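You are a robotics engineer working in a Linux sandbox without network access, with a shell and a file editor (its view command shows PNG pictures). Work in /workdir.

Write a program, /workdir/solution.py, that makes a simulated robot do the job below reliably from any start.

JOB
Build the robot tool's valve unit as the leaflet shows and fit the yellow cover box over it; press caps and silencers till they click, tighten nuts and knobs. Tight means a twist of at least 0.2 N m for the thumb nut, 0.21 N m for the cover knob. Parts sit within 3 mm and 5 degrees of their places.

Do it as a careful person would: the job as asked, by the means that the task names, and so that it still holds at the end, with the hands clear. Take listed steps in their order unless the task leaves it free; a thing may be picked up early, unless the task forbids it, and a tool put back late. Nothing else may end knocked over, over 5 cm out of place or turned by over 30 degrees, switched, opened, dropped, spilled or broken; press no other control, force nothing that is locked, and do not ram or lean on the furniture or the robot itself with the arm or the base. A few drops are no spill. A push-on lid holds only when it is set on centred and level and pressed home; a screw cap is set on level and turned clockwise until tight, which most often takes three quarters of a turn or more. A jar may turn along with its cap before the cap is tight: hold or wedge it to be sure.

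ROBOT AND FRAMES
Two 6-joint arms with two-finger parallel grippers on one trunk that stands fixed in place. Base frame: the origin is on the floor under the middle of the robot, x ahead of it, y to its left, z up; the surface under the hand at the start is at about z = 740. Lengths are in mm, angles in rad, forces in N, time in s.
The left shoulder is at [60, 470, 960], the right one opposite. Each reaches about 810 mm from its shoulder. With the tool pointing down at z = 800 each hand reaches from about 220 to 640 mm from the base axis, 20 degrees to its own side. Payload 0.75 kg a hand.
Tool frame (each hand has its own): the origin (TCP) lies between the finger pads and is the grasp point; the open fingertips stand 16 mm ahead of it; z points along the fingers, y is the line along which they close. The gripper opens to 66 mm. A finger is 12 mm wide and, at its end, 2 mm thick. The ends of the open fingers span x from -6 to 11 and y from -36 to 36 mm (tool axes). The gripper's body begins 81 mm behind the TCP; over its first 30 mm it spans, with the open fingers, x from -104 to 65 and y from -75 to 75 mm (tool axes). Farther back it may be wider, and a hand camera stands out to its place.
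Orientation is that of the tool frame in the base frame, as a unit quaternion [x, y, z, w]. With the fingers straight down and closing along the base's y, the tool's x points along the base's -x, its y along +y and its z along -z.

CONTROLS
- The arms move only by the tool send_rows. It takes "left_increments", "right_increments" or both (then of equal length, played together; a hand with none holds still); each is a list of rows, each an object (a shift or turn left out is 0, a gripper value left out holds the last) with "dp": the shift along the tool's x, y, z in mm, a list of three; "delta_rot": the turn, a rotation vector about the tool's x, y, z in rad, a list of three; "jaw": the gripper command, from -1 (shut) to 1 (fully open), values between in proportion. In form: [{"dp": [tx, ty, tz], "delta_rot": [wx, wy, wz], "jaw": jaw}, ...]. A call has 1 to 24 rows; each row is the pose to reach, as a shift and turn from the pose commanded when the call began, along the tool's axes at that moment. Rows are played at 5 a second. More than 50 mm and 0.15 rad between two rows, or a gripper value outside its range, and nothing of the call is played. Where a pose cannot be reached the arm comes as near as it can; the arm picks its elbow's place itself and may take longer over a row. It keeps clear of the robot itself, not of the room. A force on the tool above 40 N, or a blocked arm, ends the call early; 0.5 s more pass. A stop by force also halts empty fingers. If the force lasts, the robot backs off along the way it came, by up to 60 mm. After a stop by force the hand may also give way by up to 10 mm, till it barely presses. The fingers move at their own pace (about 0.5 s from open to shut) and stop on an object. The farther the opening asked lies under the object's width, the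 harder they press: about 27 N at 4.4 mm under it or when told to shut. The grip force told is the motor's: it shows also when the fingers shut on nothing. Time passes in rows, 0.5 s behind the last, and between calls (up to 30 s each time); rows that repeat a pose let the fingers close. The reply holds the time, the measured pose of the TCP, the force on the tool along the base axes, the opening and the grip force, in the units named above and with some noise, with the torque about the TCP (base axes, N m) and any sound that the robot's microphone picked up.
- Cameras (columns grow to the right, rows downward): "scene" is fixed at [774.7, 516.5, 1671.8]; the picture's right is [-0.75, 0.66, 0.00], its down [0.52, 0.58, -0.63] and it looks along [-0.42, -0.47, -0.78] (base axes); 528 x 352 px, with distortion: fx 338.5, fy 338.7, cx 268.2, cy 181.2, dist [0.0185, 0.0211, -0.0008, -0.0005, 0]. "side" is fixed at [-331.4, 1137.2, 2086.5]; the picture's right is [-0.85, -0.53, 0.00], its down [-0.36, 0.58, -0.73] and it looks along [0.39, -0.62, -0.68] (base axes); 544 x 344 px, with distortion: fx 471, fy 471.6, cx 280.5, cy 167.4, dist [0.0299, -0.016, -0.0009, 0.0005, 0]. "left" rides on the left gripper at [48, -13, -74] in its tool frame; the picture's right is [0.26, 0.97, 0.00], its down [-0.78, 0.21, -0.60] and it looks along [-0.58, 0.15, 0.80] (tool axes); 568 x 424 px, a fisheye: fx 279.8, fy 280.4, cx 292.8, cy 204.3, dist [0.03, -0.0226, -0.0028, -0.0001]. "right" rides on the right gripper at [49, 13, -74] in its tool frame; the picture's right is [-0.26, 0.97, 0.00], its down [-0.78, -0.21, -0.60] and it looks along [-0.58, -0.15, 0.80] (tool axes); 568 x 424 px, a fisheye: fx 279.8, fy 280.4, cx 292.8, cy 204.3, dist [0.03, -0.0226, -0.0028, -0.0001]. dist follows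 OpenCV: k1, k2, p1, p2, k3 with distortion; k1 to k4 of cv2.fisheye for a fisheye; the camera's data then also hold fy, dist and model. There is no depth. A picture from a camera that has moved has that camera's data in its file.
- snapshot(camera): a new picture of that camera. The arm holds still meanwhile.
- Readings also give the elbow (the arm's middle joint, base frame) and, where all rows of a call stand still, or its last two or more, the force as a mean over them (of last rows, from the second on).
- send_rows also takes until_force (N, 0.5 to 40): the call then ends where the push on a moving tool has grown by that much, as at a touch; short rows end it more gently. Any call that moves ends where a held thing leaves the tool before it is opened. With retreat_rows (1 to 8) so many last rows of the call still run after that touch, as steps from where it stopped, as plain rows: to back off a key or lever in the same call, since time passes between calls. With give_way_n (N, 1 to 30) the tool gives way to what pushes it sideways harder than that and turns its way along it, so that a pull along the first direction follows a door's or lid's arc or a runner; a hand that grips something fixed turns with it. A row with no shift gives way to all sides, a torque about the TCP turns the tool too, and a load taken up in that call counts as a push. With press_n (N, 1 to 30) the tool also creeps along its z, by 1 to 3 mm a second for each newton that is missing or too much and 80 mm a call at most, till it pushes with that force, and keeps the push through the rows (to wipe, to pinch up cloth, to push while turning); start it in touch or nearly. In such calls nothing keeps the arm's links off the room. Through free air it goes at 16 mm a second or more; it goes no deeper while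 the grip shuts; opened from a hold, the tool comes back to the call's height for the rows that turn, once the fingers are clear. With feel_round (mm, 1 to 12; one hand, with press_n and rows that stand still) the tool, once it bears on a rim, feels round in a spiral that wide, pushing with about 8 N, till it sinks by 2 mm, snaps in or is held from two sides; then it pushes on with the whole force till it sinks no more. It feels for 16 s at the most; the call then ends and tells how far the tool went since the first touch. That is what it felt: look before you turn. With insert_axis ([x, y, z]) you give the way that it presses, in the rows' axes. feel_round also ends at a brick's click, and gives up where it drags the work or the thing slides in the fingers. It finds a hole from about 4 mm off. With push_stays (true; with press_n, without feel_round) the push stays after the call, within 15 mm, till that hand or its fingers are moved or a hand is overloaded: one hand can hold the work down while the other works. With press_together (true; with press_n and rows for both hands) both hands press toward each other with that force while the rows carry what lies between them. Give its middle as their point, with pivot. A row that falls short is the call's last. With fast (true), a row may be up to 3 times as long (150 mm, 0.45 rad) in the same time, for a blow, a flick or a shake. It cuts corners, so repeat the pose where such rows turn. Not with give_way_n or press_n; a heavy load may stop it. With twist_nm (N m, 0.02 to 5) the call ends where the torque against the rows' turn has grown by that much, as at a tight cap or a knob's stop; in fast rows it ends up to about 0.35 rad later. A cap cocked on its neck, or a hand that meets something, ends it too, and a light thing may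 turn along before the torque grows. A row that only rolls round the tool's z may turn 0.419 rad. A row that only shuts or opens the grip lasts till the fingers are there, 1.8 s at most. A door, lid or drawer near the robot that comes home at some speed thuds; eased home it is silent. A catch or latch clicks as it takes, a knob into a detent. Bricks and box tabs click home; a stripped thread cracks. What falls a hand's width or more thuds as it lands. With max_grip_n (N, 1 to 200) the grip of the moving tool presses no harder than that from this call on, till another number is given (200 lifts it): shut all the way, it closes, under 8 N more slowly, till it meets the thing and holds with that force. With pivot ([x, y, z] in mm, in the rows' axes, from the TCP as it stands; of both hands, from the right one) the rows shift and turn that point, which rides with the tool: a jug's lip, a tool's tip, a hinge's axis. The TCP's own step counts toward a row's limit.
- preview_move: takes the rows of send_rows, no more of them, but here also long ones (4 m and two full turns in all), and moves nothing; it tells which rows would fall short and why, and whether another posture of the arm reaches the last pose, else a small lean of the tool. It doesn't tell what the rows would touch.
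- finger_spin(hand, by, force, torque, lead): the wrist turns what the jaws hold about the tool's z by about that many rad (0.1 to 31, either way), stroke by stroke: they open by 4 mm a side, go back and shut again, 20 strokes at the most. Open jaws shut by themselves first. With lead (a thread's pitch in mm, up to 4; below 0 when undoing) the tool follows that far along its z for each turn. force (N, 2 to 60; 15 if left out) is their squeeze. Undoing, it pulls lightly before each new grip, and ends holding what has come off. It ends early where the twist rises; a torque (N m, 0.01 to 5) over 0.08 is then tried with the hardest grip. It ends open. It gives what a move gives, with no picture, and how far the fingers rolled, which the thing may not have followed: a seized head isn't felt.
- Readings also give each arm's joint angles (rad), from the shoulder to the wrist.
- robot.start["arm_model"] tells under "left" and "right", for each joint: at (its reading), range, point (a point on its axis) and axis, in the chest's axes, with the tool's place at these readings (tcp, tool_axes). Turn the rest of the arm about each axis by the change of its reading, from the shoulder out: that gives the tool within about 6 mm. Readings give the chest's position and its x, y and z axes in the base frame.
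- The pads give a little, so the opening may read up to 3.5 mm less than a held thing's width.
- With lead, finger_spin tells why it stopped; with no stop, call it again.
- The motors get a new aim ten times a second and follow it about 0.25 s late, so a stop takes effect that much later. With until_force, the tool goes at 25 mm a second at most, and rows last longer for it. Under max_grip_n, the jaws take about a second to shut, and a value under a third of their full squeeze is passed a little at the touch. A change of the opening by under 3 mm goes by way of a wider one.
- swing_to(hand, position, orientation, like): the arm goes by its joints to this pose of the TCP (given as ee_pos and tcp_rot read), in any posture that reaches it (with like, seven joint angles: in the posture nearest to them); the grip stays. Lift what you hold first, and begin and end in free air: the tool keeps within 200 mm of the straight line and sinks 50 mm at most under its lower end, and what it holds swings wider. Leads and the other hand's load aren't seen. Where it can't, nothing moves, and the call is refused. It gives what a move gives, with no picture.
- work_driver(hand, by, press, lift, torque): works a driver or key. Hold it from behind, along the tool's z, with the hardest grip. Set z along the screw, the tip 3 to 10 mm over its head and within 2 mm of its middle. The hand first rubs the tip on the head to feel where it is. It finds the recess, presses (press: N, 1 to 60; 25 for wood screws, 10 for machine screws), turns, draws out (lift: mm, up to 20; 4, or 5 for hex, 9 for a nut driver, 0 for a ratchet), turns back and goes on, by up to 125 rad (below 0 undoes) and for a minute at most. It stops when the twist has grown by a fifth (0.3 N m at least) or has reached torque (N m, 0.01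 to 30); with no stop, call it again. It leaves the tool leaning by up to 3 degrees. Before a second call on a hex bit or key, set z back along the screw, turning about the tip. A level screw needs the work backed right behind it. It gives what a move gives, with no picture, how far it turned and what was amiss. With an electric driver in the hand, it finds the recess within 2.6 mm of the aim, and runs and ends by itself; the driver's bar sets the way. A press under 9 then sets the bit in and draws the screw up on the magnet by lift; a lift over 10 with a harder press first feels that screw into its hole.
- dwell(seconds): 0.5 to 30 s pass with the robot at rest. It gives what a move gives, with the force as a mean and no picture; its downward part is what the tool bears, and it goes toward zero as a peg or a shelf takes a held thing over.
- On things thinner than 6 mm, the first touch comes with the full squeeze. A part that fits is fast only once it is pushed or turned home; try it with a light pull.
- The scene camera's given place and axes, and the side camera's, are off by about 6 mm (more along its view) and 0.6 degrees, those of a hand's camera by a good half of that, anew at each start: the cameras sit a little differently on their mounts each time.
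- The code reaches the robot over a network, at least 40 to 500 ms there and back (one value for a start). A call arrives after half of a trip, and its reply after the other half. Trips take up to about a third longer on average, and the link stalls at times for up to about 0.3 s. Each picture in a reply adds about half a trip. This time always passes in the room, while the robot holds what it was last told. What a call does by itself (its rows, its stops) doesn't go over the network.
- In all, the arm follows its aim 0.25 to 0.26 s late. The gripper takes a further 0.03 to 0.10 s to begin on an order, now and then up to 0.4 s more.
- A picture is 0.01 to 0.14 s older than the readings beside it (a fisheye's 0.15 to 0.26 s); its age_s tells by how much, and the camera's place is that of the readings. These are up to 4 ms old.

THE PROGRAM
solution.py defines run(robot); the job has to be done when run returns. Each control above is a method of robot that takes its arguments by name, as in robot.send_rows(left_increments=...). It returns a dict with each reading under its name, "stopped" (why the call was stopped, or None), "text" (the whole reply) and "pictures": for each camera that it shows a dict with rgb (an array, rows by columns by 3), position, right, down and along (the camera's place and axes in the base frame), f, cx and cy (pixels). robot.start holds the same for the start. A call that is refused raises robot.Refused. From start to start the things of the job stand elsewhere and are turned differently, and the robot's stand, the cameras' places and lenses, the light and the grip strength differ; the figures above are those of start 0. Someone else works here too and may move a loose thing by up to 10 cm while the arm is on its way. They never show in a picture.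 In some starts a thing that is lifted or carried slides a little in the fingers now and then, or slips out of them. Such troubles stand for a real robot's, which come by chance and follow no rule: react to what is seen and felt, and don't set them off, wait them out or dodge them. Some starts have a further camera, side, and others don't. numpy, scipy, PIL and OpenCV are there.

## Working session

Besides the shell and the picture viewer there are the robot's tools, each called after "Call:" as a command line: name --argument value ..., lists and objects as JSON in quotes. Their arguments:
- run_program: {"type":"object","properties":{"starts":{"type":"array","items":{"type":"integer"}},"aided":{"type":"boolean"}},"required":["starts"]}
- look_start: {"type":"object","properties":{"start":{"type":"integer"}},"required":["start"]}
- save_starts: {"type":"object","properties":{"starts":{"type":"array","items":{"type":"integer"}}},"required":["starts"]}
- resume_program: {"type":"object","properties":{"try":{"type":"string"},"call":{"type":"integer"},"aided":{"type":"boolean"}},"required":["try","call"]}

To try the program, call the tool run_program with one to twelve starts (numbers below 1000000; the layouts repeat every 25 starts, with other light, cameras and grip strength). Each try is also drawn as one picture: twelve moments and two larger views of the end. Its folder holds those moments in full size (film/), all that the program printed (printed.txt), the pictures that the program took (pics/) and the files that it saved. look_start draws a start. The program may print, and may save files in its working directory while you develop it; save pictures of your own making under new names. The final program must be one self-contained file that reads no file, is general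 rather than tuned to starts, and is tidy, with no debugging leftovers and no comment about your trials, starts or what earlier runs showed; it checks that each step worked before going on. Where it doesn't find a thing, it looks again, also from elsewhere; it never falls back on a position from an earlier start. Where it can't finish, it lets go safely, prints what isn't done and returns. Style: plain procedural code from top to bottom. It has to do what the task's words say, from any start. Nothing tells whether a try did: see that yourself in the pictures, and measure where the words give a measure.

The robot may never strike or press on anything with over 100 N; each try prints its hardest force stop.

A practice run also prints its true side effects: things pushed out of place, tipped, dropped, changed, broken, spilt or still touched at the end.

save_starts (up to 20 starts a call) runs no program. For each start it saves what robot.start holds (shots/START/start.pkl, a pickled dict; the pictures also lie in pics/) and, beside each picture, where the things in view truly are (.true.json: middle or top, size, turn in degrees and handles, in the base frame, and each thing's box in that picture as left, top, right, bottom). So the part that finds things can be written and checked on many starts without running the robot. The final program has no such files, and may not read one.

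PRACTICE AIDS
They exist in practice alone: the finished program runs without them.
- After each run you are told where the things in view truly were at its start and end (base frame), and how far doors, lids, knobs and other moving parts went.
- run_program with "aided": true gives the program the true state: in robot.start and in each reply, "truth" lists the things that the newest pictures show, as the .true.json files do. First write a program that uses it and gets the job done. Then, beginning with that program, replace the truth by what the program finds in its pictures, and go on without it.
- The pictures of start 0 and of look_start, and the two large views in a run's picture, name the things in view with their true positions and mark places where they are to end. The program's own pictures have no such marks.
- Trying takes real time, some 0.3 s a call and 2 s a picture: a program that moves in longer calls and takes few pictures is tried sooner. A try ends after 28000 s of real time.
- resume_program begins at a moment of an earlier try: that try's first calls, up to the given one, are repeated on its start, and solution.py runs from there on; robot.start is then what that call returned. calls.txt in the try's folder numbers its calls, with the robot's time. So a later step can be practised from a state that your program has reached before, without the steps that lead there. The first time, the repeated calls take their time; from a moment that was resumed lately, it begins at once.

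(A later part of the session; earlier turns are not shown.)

View /workdir/tmp/a.png

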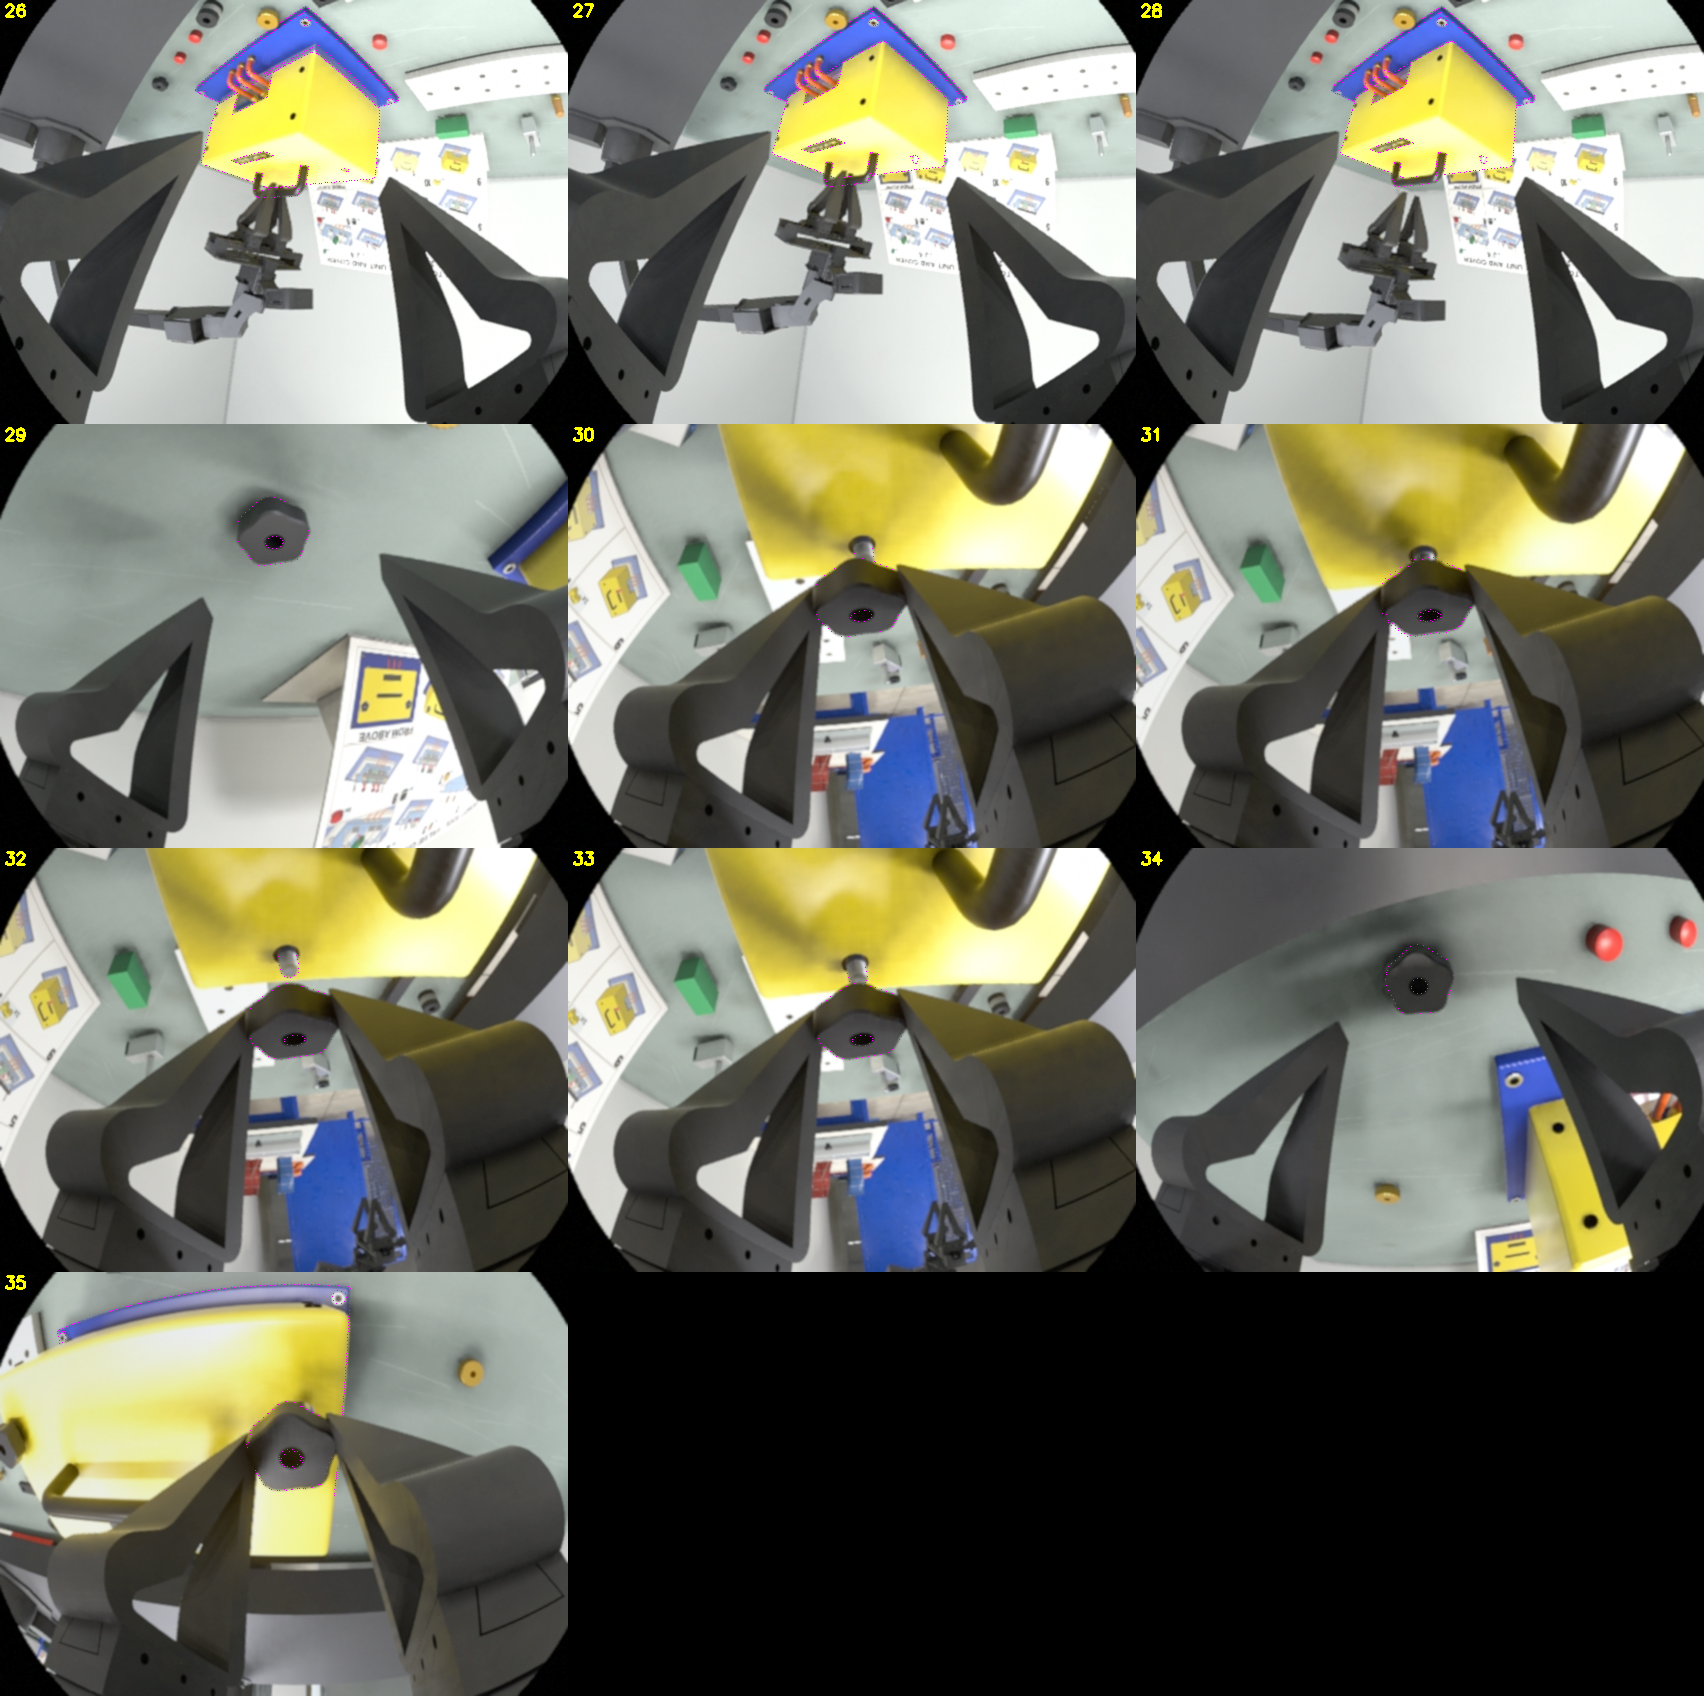

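```bash
cd /workdir && ls src dev runs && wc -l src/*.py && cat solution.py && cat dev/vis_head.py
```

```text
dev:
__pycache__
cam.py
cmp.py
data.py
fake.py
jl.py
lib.py
plot.py
sheet.py
sol_exp1.py
t1.py
t10.py
t11.py
t12.py
t13.py
t14.py
t15.py
t16.py
t17.py
t18.py
t19.py
t2.py
t20.py
t21.py
t22.py
t23.py
t24.py
t25.py
t26.py
t27.py
t28.py
t29.py
t3.py
t30.py
t31.py
t32.py
t33.py
t34.py
t35.py
t36.py
t37.py
t38.py
t39.py
t4.py
t40.py
t41.py
t42.py
t43.py
t44.py
t45.py
t46.py
t47.py
t48.py
t49.py
t5.py
t50.py
t51.py
t52.py
t53.py
t54.py
t55.py
t6.py
t7.py
t8.py
t9.py
vis.py
vis_head.py

runs:
003_start4
004_start0
005_start0
006_start13
006_start17
006_start3
006_start7
007_start1
007_start2
007_start5
007_start6
008_start0
008_start10
008_start12
008_start15
008_start18
008_start23
008_start4
008_start9
009_start0
009_start20
009_start5
010_start26
010_start27
010_start28
010_start29
011_start1
011_start11
011_start13
011_start14
011_start2
011_start3
011_start6
011_start7
011_start8
012_start0
013_start0
014_start0
015_start0

src:
a_head.py
b_solids.py
b_things.py
c_colours.py
d_vision.py
e_arm.py
f_plan.py
g_survey.py
h_find.py
i_handle.py
j_run.py
z_dev.py
   95 src/a_head.py
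   75 src/b_solids.py
  156 src/b_things.py
   27 src/c_colours.py
  229 src/d_vision.py
  237 src/e_arm.py
  247 src/f_plan.py
  105 src/g_survey.py
  204 src/h_find.py
  302 src/i_handle.py
   37 src/j_run.py
   60 src/z_dev.py
 1774 total
exec(open('/workdir/dev/vis_head.py').read())
def run(robot):
    job=resume(robot,'012_start0',46)
    for kind in (COVER,KNOB):
      for seat in kind['seats']:
        checkpoint(job)
        if not install(job,kind,seat): break
    checkpoint(job)
import sys,glob; sys.path.insert(0,'/workdir/dev')
for f in sorted(glob.glob('/workdir/src/[a-z]_*.py')): exec(compile(open(f).read(),f,'exec'))
```

```bash
cd /workdir && cat src/a_head.py src/b_solids.py src/b_things.py src/c_colours.py
```

```text
"""Builds the valve unit as the leaflet shows it and fits the cover over it.

Every part is modelled as a few convex solids. The hand cameras find parts, the
fixture and the part in the hand by fitting these models to the pictures, so each
move is made relative to what is seen. Lengths are in mm, angles in rad.
"""
import functools
import itertools

import cv2
import numpy as np
from scipy.spatial import ConvexHull
from scipy.spatial.transform import Rotation

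cv2.setNumThreads(1)

TABLE_Z = 740.0
TABLE_SPAN = np.array([(-225.0, -635), (490, 635)])  # from the fixture
DEG = np.pi / 180
X, Y, Z = np.eye(3)


# ------------------------------------------------------------------ poses (4 x 4 matrices)

def pose(place=(0, 0, 0), turn=(0, 0, 0)):
    """A pose from a position and a rotation vector or matrix."""
    turn = np.asarray(turn, float)
    frame = np.eye(4)
    frame[:3, :3] = turn if turn.ndim == 2 else cv2.Rodrigues(turn)[0]
    frame[:3, 3] = place
    return frame


def spin(axis, angle):
    return pose(turn=axis * angle)


def inverse(frame):
    return pose(-frame[:3, 3] @ frame[:3, :3], frame[:3, :3].T)


def carry(frame, points):
    return np.asarray(points, float) @ frame[:3, :3].T + frame[:3, 3]


def turn_of(frame):
    return Rotation.from_matrix(frame[:3, :3]).as_rotvec()


def shifted(frame, shift):
    return pose(frame[:3, 3] + shift, frame[:3, :3])


def turned(frame, turn, pivot):
    """The pose after a turn (rotation vector) about a point."""
    return pose(pivot, turn) @ pose(-np.asarray(pivot, float)) @ frame


def gaps(frames):
    """Shifts and small turns by which poses differ from no move."""
    skew = frames[..., :3, :3] - np.swapaxes(frames[..., :3, :3], -1, -2)
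    return np.concatenate([frames[..., :3, 3], skew[..., [2, 0, 1], [1, 2, 0]] / 2], -1)


def length(vector):
    return float(np.linalg.norm(vector))


def unit(vectors):
    return vectors / (np.linalg.norm(vectors, axis=-1, keepdims=True) + 1e-12)


def wrap(angle):
    return (angle + np.pi) % (2 * np.pi) - np.pi


def angle_between(one, other):
    return float(np.arccos(np.clip(unit(one) @ unit(other), -1, 1)))


def about(axis, angles):
    """Rotation matrices about the x (0), y (1) or z (2) axis."""
    one, two = (axis + 1) % 3, (axis + 2) % 3
    turns = np.zeros(np.shape(angles) + (3, 3))
    turns[..., axis, axis] = 1
    turns[..., one, one] = turns[..., two, two] = np.cos(angles)
    turns[..., two, one] = np.sin(angles)
    turns[..., one, two] = -turns[..., two, one]
    return turns


def tool_pose(place, yaw=0.0, tilt=0.0):
    """Fingers down, turned about the vertical, then tilted towards the way the camera faces."""
    return pose(place, about(2, yaw) @ about(1, -tilt) @ np.diag([-1.0, 1, -1]))


# ------------------------------------------------------------------ models of the things

TABLE, BLACK, METAL, MIRROR, WHITE, RED, ORANGE, BRASS, GREEN, YELLOW, NAVY, BLUE, HOLE, OTHER = range(14)


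def solid(corners, paint, edged=True, creased=True, mark=False):
    """A convex solid with points along its edges. A mark is only painted on, as a hole is."""
    corners = np.asarray(corners, float)
    hull = ConvexHull(corners)
    _, first, face = np.unique(np.round(hull.equations, 3) + 0.0, axis=0, return_index=True, return_inverse=True)
    planes, face = hull.equations[first], face.ravel()
    samples = []
    for one, others in enumerate(hull.neighbors):
        for opposite, other in enumerate(others):
            if face[one] < face[other]:
                a, b = np.delete(hull.simplices[one], opposite)
                count = max(1, round(length(corners[a] - corners[b]) / 2.5))
                samples += [(a, b, face[one], face[other], (k + 0.5) / count) for k in range(count)]
    samples = np.array(samples)
    ends, faces, share = samples[:, :2].astype(int), samples[:, 2:4].astype(int), samples[:, 4:]
    way = corners[ends[:, 1]] - corners[ends[:, 0]]
    middle = (corners.min(0) + corners.max(0)) / 2
    return dict(corners=corners, planes=planes, paint=paint, edged=edged, mark=mark, middle=middle,
                radius=np.linalg.norm(corners - middle, axis=1).max(), faces=faces,
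                ends=ends, share=share,  # DEV
                points=corners[ends[:, 0]] + share * way, ways=unit(way),
                sharp=creased & ((planes[faces[:, 0], :3] * planes[faces[:, 1], :3]).sum(1) < 0.55))


def box(xs, ys, zs, paint, **more):
    return solid(list(itertools.product(xs, ys, zs)), paint, **more)


def rounded(xs, ys, zs, radius, paint):
    """A box with rounded upright and upper edges."""
    ways = unit(np.array([way for way in itertools.product((0, 1), repeat=3) if any(way)]))
    corners = [np.array([x, y, zs[1]]) + np.sign([x, y, 1]) * radius * (ways - 1) for x in xs for y in ys]
    corners = np.concatenate(corners)
    return solid(np.concatenate([corners, corners * (1, 1, 0) + (0, 0, zs[0])]), paint)


def lathe(profile, paint, at=(0, 0, 0), turn=(0, 0, 0), sides=20, **more):
    """A round solid from (radius, height) pairs."""
    angles = np.arange(sides) * 2 * np.pi / sides
    grow = 2 / (1 + np.cos(np.pi / sides))
    rings = [(grow * r * np.cos(a), grow * r * np.sin(a), z) for r, z in profile for a in angles]
    return solid(carry(pose(at, turn), rings), paint, **more)


def hole(radius, at, paint=HOLE, turn=(0, 0, 0)):
    return lathe([(radius, -0.02), (radius, 0.02)], paint, at, turn, sides=12, mark=True)


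def skin(model, spacing):
    """Points spread over the faces of a model, with their normals, paints and areas."""
    rows = []
    for piece in model:
        hull = ConvexHull(piece["corners"])
        a, b, c = np.moveaxis(piece["corners"][hull.simplices], 1, 0)
        areas = np.cumsum(np.linalg.norm(np.cross(b - a, c - a), axis=1) / 2)
        count = max(6, int(areas[-1] / spacing ** 2))
        steps = (np.arange(count) + 0.5) / count * areas[-1]
        face = np.searchsorted(areas, steps)
        out = np.sqrt((areas[face] - steps) / np.diff(areas, prepend=0)[face])[:, None]
        across = (np.arange(count) * 0.618034 % 1)[:, None]
        points = a[face] + out * ((1 - across) * b[face] + across * c[face] - a[face])
        normals = hull.equations[face, :3]
        probes = points + 0.05 * normals
        bare = np.ones(count, bool)
        for other in model:
            bare &= (probes @ other["planes"][:, :3].T + other["planes"][:, 3]).max(1) > 0.4 * (other["mark"] and not piece["mark"])
        rows.append(np.c_[points, normals, np.full((count, 2), (piece["paint"], areas[-1] / count))][bare])
    rows = np.concatenate(rows)
    return dict(points=rows[:, :3], normals=rows[:, 3:6], paints=rows[:, 6].astype(int), areas=rows[:, 7])

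def fingers(width):
    """The two fingers in the tool frame, at an opening."""
    model = []
    for side in (1, -1):
        corners = [(-1.8, 0.3, 16), (8.2, 0.3, 16), (-1.8, 2.1, 16), (8.2, 2.1, 16),
                   (19.9, 4.4, -42), (19.9, 27, -42), (-27.4, 7.3, -57), (-27.4, 24, -57)]
        near, far = side * (width / 2 + 4), side * (width / 2 + 26)
        model += [solid([(x, side * (y + width / 2), z) for x, y, z in corners], BLACK, creased=False),
                  lathe([(12, near), (12, far)], BLACK, (20, 0, -53), -X * np.pi / 2, sides=10, edged=False),
                  box((-29, 26), (near, far), (-85, -55), BLACK, edged=False)]
    return model


def fixture_model():
    """The base with the manifold, from the middle of its foot; the hoses are on the -x side."""
    model = [box((-102.1, 101.8), (-134.5, 134.5), (1, 11.3), NAVY),
             box((-53.8, 83.5), (-109.3, 109.3), (11.3, 28.4), METAL),
             box((-35.4, 66.1), (-86.7, 86.7), (28.4, DECK), BLUE)]
    for side in (1, -1):
        model += [hole(3.75, (x, side * y, DECK)) for x in (-16.6, 15.4) for y in (16, 48)]
        model += [hole(4.3, (50.3, side * 32, DECK)),
                  lathe([(2.9, DECK), (2.9, 91.4), (1.9, 92.4)], METAL, (-16.6, side * 76, 0), sides=10),
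                  lathe([(3.8, 28.4), (3.8, 126.8), (2.8, 127.8)], METAL, (42.4, side * 95, 0), sides=10)]
        model += [lathe([(5.2, 11.3), (5.2, 13.6)], WHITE, (x, side * 126.4, 0), sides=10) for x in (-91.7, 92.9)]
    for y in (-24, 0, 24):
        model += [lathe([(3.7, -89), (3.7, -50)], RED, (0, y, 38.6), Y * np.pi / 2, sides=8),
                  lathe([(5, -50), (5, -35.4)], BRASS, (0, y, 38.6), Y * np.pi / 2, sides=6, edged=False)]
    return model


def block_model(paint):
    body = [box((-26.5, 26.5), (-10.65, 10.65), (8.7, 35.5), paint)]
    return body + [lathe([(2, 0), (3, 1.5), (3, 8.7)], BRASS, (x, 0, 0), sides=10) for x in (-16, 16)]


def valve_model():
    return (block_model(METAL) + [box((-26.5, -20.9), (y - 0.04, y + 0.04), (12.6, 31.8), BLACK, mark=True) for y in (-10.65, 10.65)]
            + [box((-26.54, -26.46), (-10.65, 10.65), (12.6, 31.8), BLACK, mark=True), hole(4, (-26.8, 0, 22), BLUE, Y * np.pi / 2),
               lathe([(4.3, 35.5), (4.3, 66.7), (2.9, 68.1)], METAL, (STEM, 0, 0), sides=16)])


def knob_model():
    flanks = ((-17, 14), (-6, 15.2), (6, 15.2), (17, 14))
    rim = [(r * np.cos((lobe + a) * DEG), r * np.sin((lobe + a) * DEG), z)
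           for lobe in range(0, 360, 72) for a, r in flanks for z in (5, 18)]
    return [solid(rim, BLACK), lathe([(7, 0), (7, 5)], BLACK, edged=False), hole(3.6, (0, 0, 18))]


def cover_model():
    model = [rounded((-74.6, 74.6), (-114.7, 114.7), (0, 108.4), 4, YELLOW),
             box((-74.65, -74.55), (-41.5, 41.5), (0, 39.5), OTHER, mark=True),
             box((-60.6, -43.3), (-39.7, 39.7), (108.38, 108.42), BLACK, mark=True),
             lathe([(5.45, -42), (5.45, 42)], BLACK, (0, 0, 142.5), X * np.pi / 2, sides=10)]
    for side in (1, -1):
        model += [hole(5.2, (29.9, side * 95, 108.4)), lathe([(5.45, 108.4), (5.45, 134.5)], BLACK, (0, side * 50, 0), sides=10)]
    return model


DECK, STEM = 48.0, 13.2
FIXTURE = fixture_model()
RACK = ([box((-40.4, 40.4), (-131, 131), (0, 11.8), WHITE)] + [hole(4, (0, y, 11.8)) for y in (-70, -110)]
        + [hole(3.4, (x, y, 11.8)) for x in (-16, 16) for y in (-29.8, 14.3, 58.4, 102.5)])
BAR_REST = [box((-19, 19), (y - 6, y + 6), (-12, 0.5), METAL) for y in (-51, 51)] + [box((-9, 9), (-45, 45), (-12, -9), WHITE)]
LEAFLET = [solid([(x, y, z) for y in (-210, 210) for x, z in ((0, 0), (138, 283), (240, 0))], WHITE)]
UNEXPLORED = [box((-260, 520), (-700, 700), (0, 152), OTHER),
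              solid([(x, y, z) for y in (-350, 310) for x, z in ((215, 0), (353, 290), (540, 290), (540, 0))], OTHER)]
UPPER_LIMB, LOWER_LIMB = [box((-55, 115), (-55, 55), (0, 350), OTHER)], [box((-55, 55), (-55, 55), (-40, 345), OTHER)]
WHOLE_HAND = [box((-50, 75), (-85, 85), (-240, 20), OTHER), box((-115, -50), (-45, 45), (-160, -90), OTHER)]
ROBOT_BASE = ([box((-200, 180), (-690, 690), (770, 830), BLACK)]
              + [lathe([(95, 830), (60, 1000)], BLACK, (60, y, 0), sides=8) for y in (-470, 470)])

PAD, SCREW_PAD = np.array([3.0, 0, 11]), np.array([0.0, 0, 11])
ALL_TURNS = np.array([spin(Z, k * 15 * DEG) for k in range(24)])
TILTS = (0, 8, 16, 24, 30, 35, 40, 45, 50, 55, 60, 65, 75, 90, 105, 120)


def grips(points, width, yaws=(0,), cost=0.0, most=65, pad=PAD, roll=0, fits=True):
    """Ways to hold a part: the pads' middle on one of the points, the best first, at all tilts about the closing line.

    roll turns them about the part's x. A grip that fits will do for the seat; the others only move the part about.
    """
    tilts = sorted({sign * tilt for tilt in TILTS for sign in (1, -1) if tilt <= most})
    return [dict(tool=pose(point, X * roll * DEG) @ tool_pose((0, 0, 0), yaw * DEG, tilt * DEG) @ pose(-pad),
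                 width=width, cost=cost + 0.5 * rank, fits=fits)
            for rank, point in enumerate(points) for yaw in yaws for tilt in tilts]


def askew_grips(height, width):
    """Grips with the closing line aslant, for a round part that no level grip gets at."""
    return [grip for roll in (-22, -12, 12, 22) for grip in grips([(0, 0, height)], width, cost=1, most=50, roll=roll, fits=False)]


def kind(name, model, alike, holds, seats, entry, fixing="set", falls=(), raised=0, weight=0):
    """A kind of part.

    alike: how often it looks the same in a full turn. entry: how far above its seat it first touches.
    falls: the turns, in degrees, by which it may have fallen over. raised: the height of its own stand.
    weight: in N, where it is enough to bend the arm.
    """
    corners = np.concatenate([piece["corners"] for piece in model])
    rests = [pose(Z * raised)] * (raised > 0) + [np.eye(4)]
    for fall in falls:
        fallen = pose(turn=fall * DEG)
        rests.append(shifted(fallen, Z * (0.3 - carry(fallen, corners)[:, 2].min())))
    return dict(name=name, model=model, turns=np.array([spin(Z, k * 2 * np.pi / alike) for k in range(alike)]),
                round=alike > 2, grips=holds, seats=[pose(seat) for seat in seats], entry=entry, fixing=fixing,
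                approach=1.1 * entry + 22, weight=weight,
                rests=rests, corners=corners, middle=(corners.min(0) + corners.max(0)) / 2,
                skin=skin(model, np.ptp(corners, axis=0).max() ** 0.7 / 3.6))


VALVE_TOP = DECK + 28
STEMS = [(STEM - 0.6, y) for y in (48, 16, -48)]
SILENCER = kind(
    "silencer",
    [lathe([(2.2, 0), (3.4, 2), (3.4, 10.5)], BRASS, sides=12), lathe([(8.85, 10.5), (8.85, 15.2)], BRASS),
     lathe([(7.7, 15.2), (6.9, 36), (5.9, 37)], ORANGE)],
    24, grips([(0, 0, 24), (0, 0, 29)], 15, most=120) + grips([(0, 0, 18.5)], 37, (0, 180), 3, 0, roll=90, fits=False),
    [(50.3, y, DECK - 10) for y in (32, -32)], 10, "click", [95 * Y])
VALVE = kind(
    "valve", valve_model(),
    1, grips([(0, 0, 30), (-12, 0, 30), (12, 0, 30)], 22, (0, 180)) + grips([(0, 0, 27), (0, 0, 31)], 54, (90, 270), 0.2, 120)
    + grips([(STEM, 0, 54)], 8.6, range(0, 360, 30), 2, fits=False)
    + [grip for roll in (90, -90) for grip in grips([(-3, 0, 22)], 27, (0, 180), 1.5, roll=roll, fits=False)],
    [(-0.6, y, DECK - 8) for y in (48, 16, -48)], 8, falls=[90 * X, -90 * X, 70 * X, -70 * X])
BLOCK = kind(
    "blanking block", block_model(GREEN),
    2, grips([(0, 0, 30), (-12, 0, 30), (12, 0, 30)], 22) + grips([(0, 0, 27), (0, 0, 31)], 54, (90,), 0.2, 120),
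    [(-0.6, -16, DECK - 8)], 8, falls=[90 * X])
BAR = kind(
    "clamp bar", [box((-8.85, 8.85), (-85.6, 85.6), (0.8, 8), BLACK)] + [hole(3.55, (0, y, 8)) for y in (-76, 76)],
    2, grips([(0, y, 7) for y in (0, -16, 16)], 18, (90,), most=45), [(-16.6, 0, VALVE_TOP)], 92.4 - VALVE_TOP, raised=12)
NUT = kind(
    "thumb nut",
    [lathe([(12.7, 4.6), (12.7, 14.2), (11.9, 15)], BRASS, sides=24), lathe([(6, 0), (6, 4.6)], BRASS, edged=False),
     hole(2.9, (0, 0, 15))],
    24, grips([(0, 0, 9), (0, 0, 11)], 26, pad=SCREW_PAD) + askew_grips(11, 26),
    [(-16.6, y, VALVE_TOP + 8) for y in (76, -76)], 92.4 - VALVE_TOP - 8, "screw")
COIL = kind(
    "coil",
    [lathe([(12.8, 0), (12.8, 24)], BLACK, sides=24), lathe([(12.9, 7.4), (12.9, 16)], MIRROR, sides=24), hole(4.65, (0, 0, 24))],
    24, grips([(0, 0, 15), (0, 0, 19)], 26, most=120) + grips([(0, 0, 12)], 24, (0, 180), 2, 0, roll=90, fits=False),
    [(x, y, VALVE_TOP) for x, y in STEMS], 32, falls=[90 * Y])
CAP = kind(
    "cap", [lathe([(8.55, 0), (8.55, 10.5), (6.4, 12)], RED)],
    24, grips([(0, 0, 8), (0, 0, 10)], 18), [(x, y, VALVE_TOP + 24) for x, y in STEMS], 8, "click")
COVER = kind(
    "cover", cover_model(),
    1, grips([(0, 0, 142.5)], 11, (90, 270), most=60, pad=np.array([2.0, 0, 3])), [(12.5, 0, 12)], 116, weight=5)
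KNOB = kind(
    "knob", knob_model(),
    5, grips([(0, 0, 10.5), (0, 0, 13)], 29, pad=SCREW_PAD) + askew_grips(14, 29),
    [(42.4, y, 120.5) for y in (95, -95)], 7.3, "screw")
STEPS = (SILENCER, VALVE, BLOCK, BAR, NUT, COIL, CAP, COVER, KNOB)

# The paints' colours relative to the table's: paint, weight, middle and spread of (brightness, redness, blueness).
COLOURS = [
    (TABLE, 0.85, (0.06, 0.02, 0.03), (0.14, 0.14, 0.17)),
    (TABLE, 0.15, (-0.35, 0.10, 0.10), (0.25, 0.20, 0.25)),
    (BLACK, 0.40, (-1.29, 0.42, 0.33), (0.32, 0.38, 0.52)),
    (BLACK, 0.28, (-0.62, 1.03, 0.63), (0.21, 0.17, 0.27)),
    (BLACK, 0.27, (-0.85, 0.65, 1.01), (0.23, 0.19, 0.26)),
    (BLACK, 0.05, (-0.80, 1.50, -2.0), (0.35, 0.30, 0.70)),
    (METAL, 1.00, (0.31, 1.10, 0.69), (0.26, 0.24, 0.30)),
    (MIRROR, 0.26, (-0.40, -0.38, 2.28), (0.22, 0.65, 0.38)),
    (MIRROR, 0.37, (-0.17, 0.06, 0.11), (0.16, 0.30, 0.27)),
    (MIRROR, 0.37, (-0.14, 0.75, 0.81), (0.28, 0.28, 0.68)),
    (WHITE, 1.00, (0.52, 1.00, 0.60), (0.18, 0.38, 0.38)),
    (RED, 0.43, (-0.12, 3.59, -2.06), (0.22, 0.18, 0.32)),
    (RED, 0.57, (-0.19, 3.54, -0.31), (0.36, 0.26, 0.42)),
    (ORANGE, 1.00, (-0.38, 2.73, -2.37), (0.33, 0.16, 0.19)),
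    (BRASS, 0.74, (-0.22, 2.40, -2.87), (0.38, 0.22, 0.15)),
    (BRASS, 0.26, (-0.14, 1.45, -2.40), (0.71, 0.59, 0.36)),
    (GREEN, 1.00, (-0.41, -2.86, -2.51), (0.36, 0.20, 0.20)),
    (YELLOW, 1.00, (0.08, 2.04, -3.38), (0.24, 0.18, 0.15)),
    (NAVY, 1.00, (-0.33, -1.36, 3.46), (0.24, 0.62, 0.22)),
    (BLUE, 1.00, (-0.14, -2.49, 3.07), (0.30, 0.18, 0.16)),
    (HOLE, 0.50, (-2.00, 0.27, 0.19), (0.80, 0.40, 0.50)),
    (HOLE, 0.50, (-1.41, -2.03, 3.17), (0.28, 0.30, 0.20)),
]
COLOUR_LOW, COLOUR_STEP, COLOUR_CELLS = np.float32([-2.4, -3.4, -3.8]), np.float32([0.14, 0.15, 0.15]), (24, 51, 52)
```

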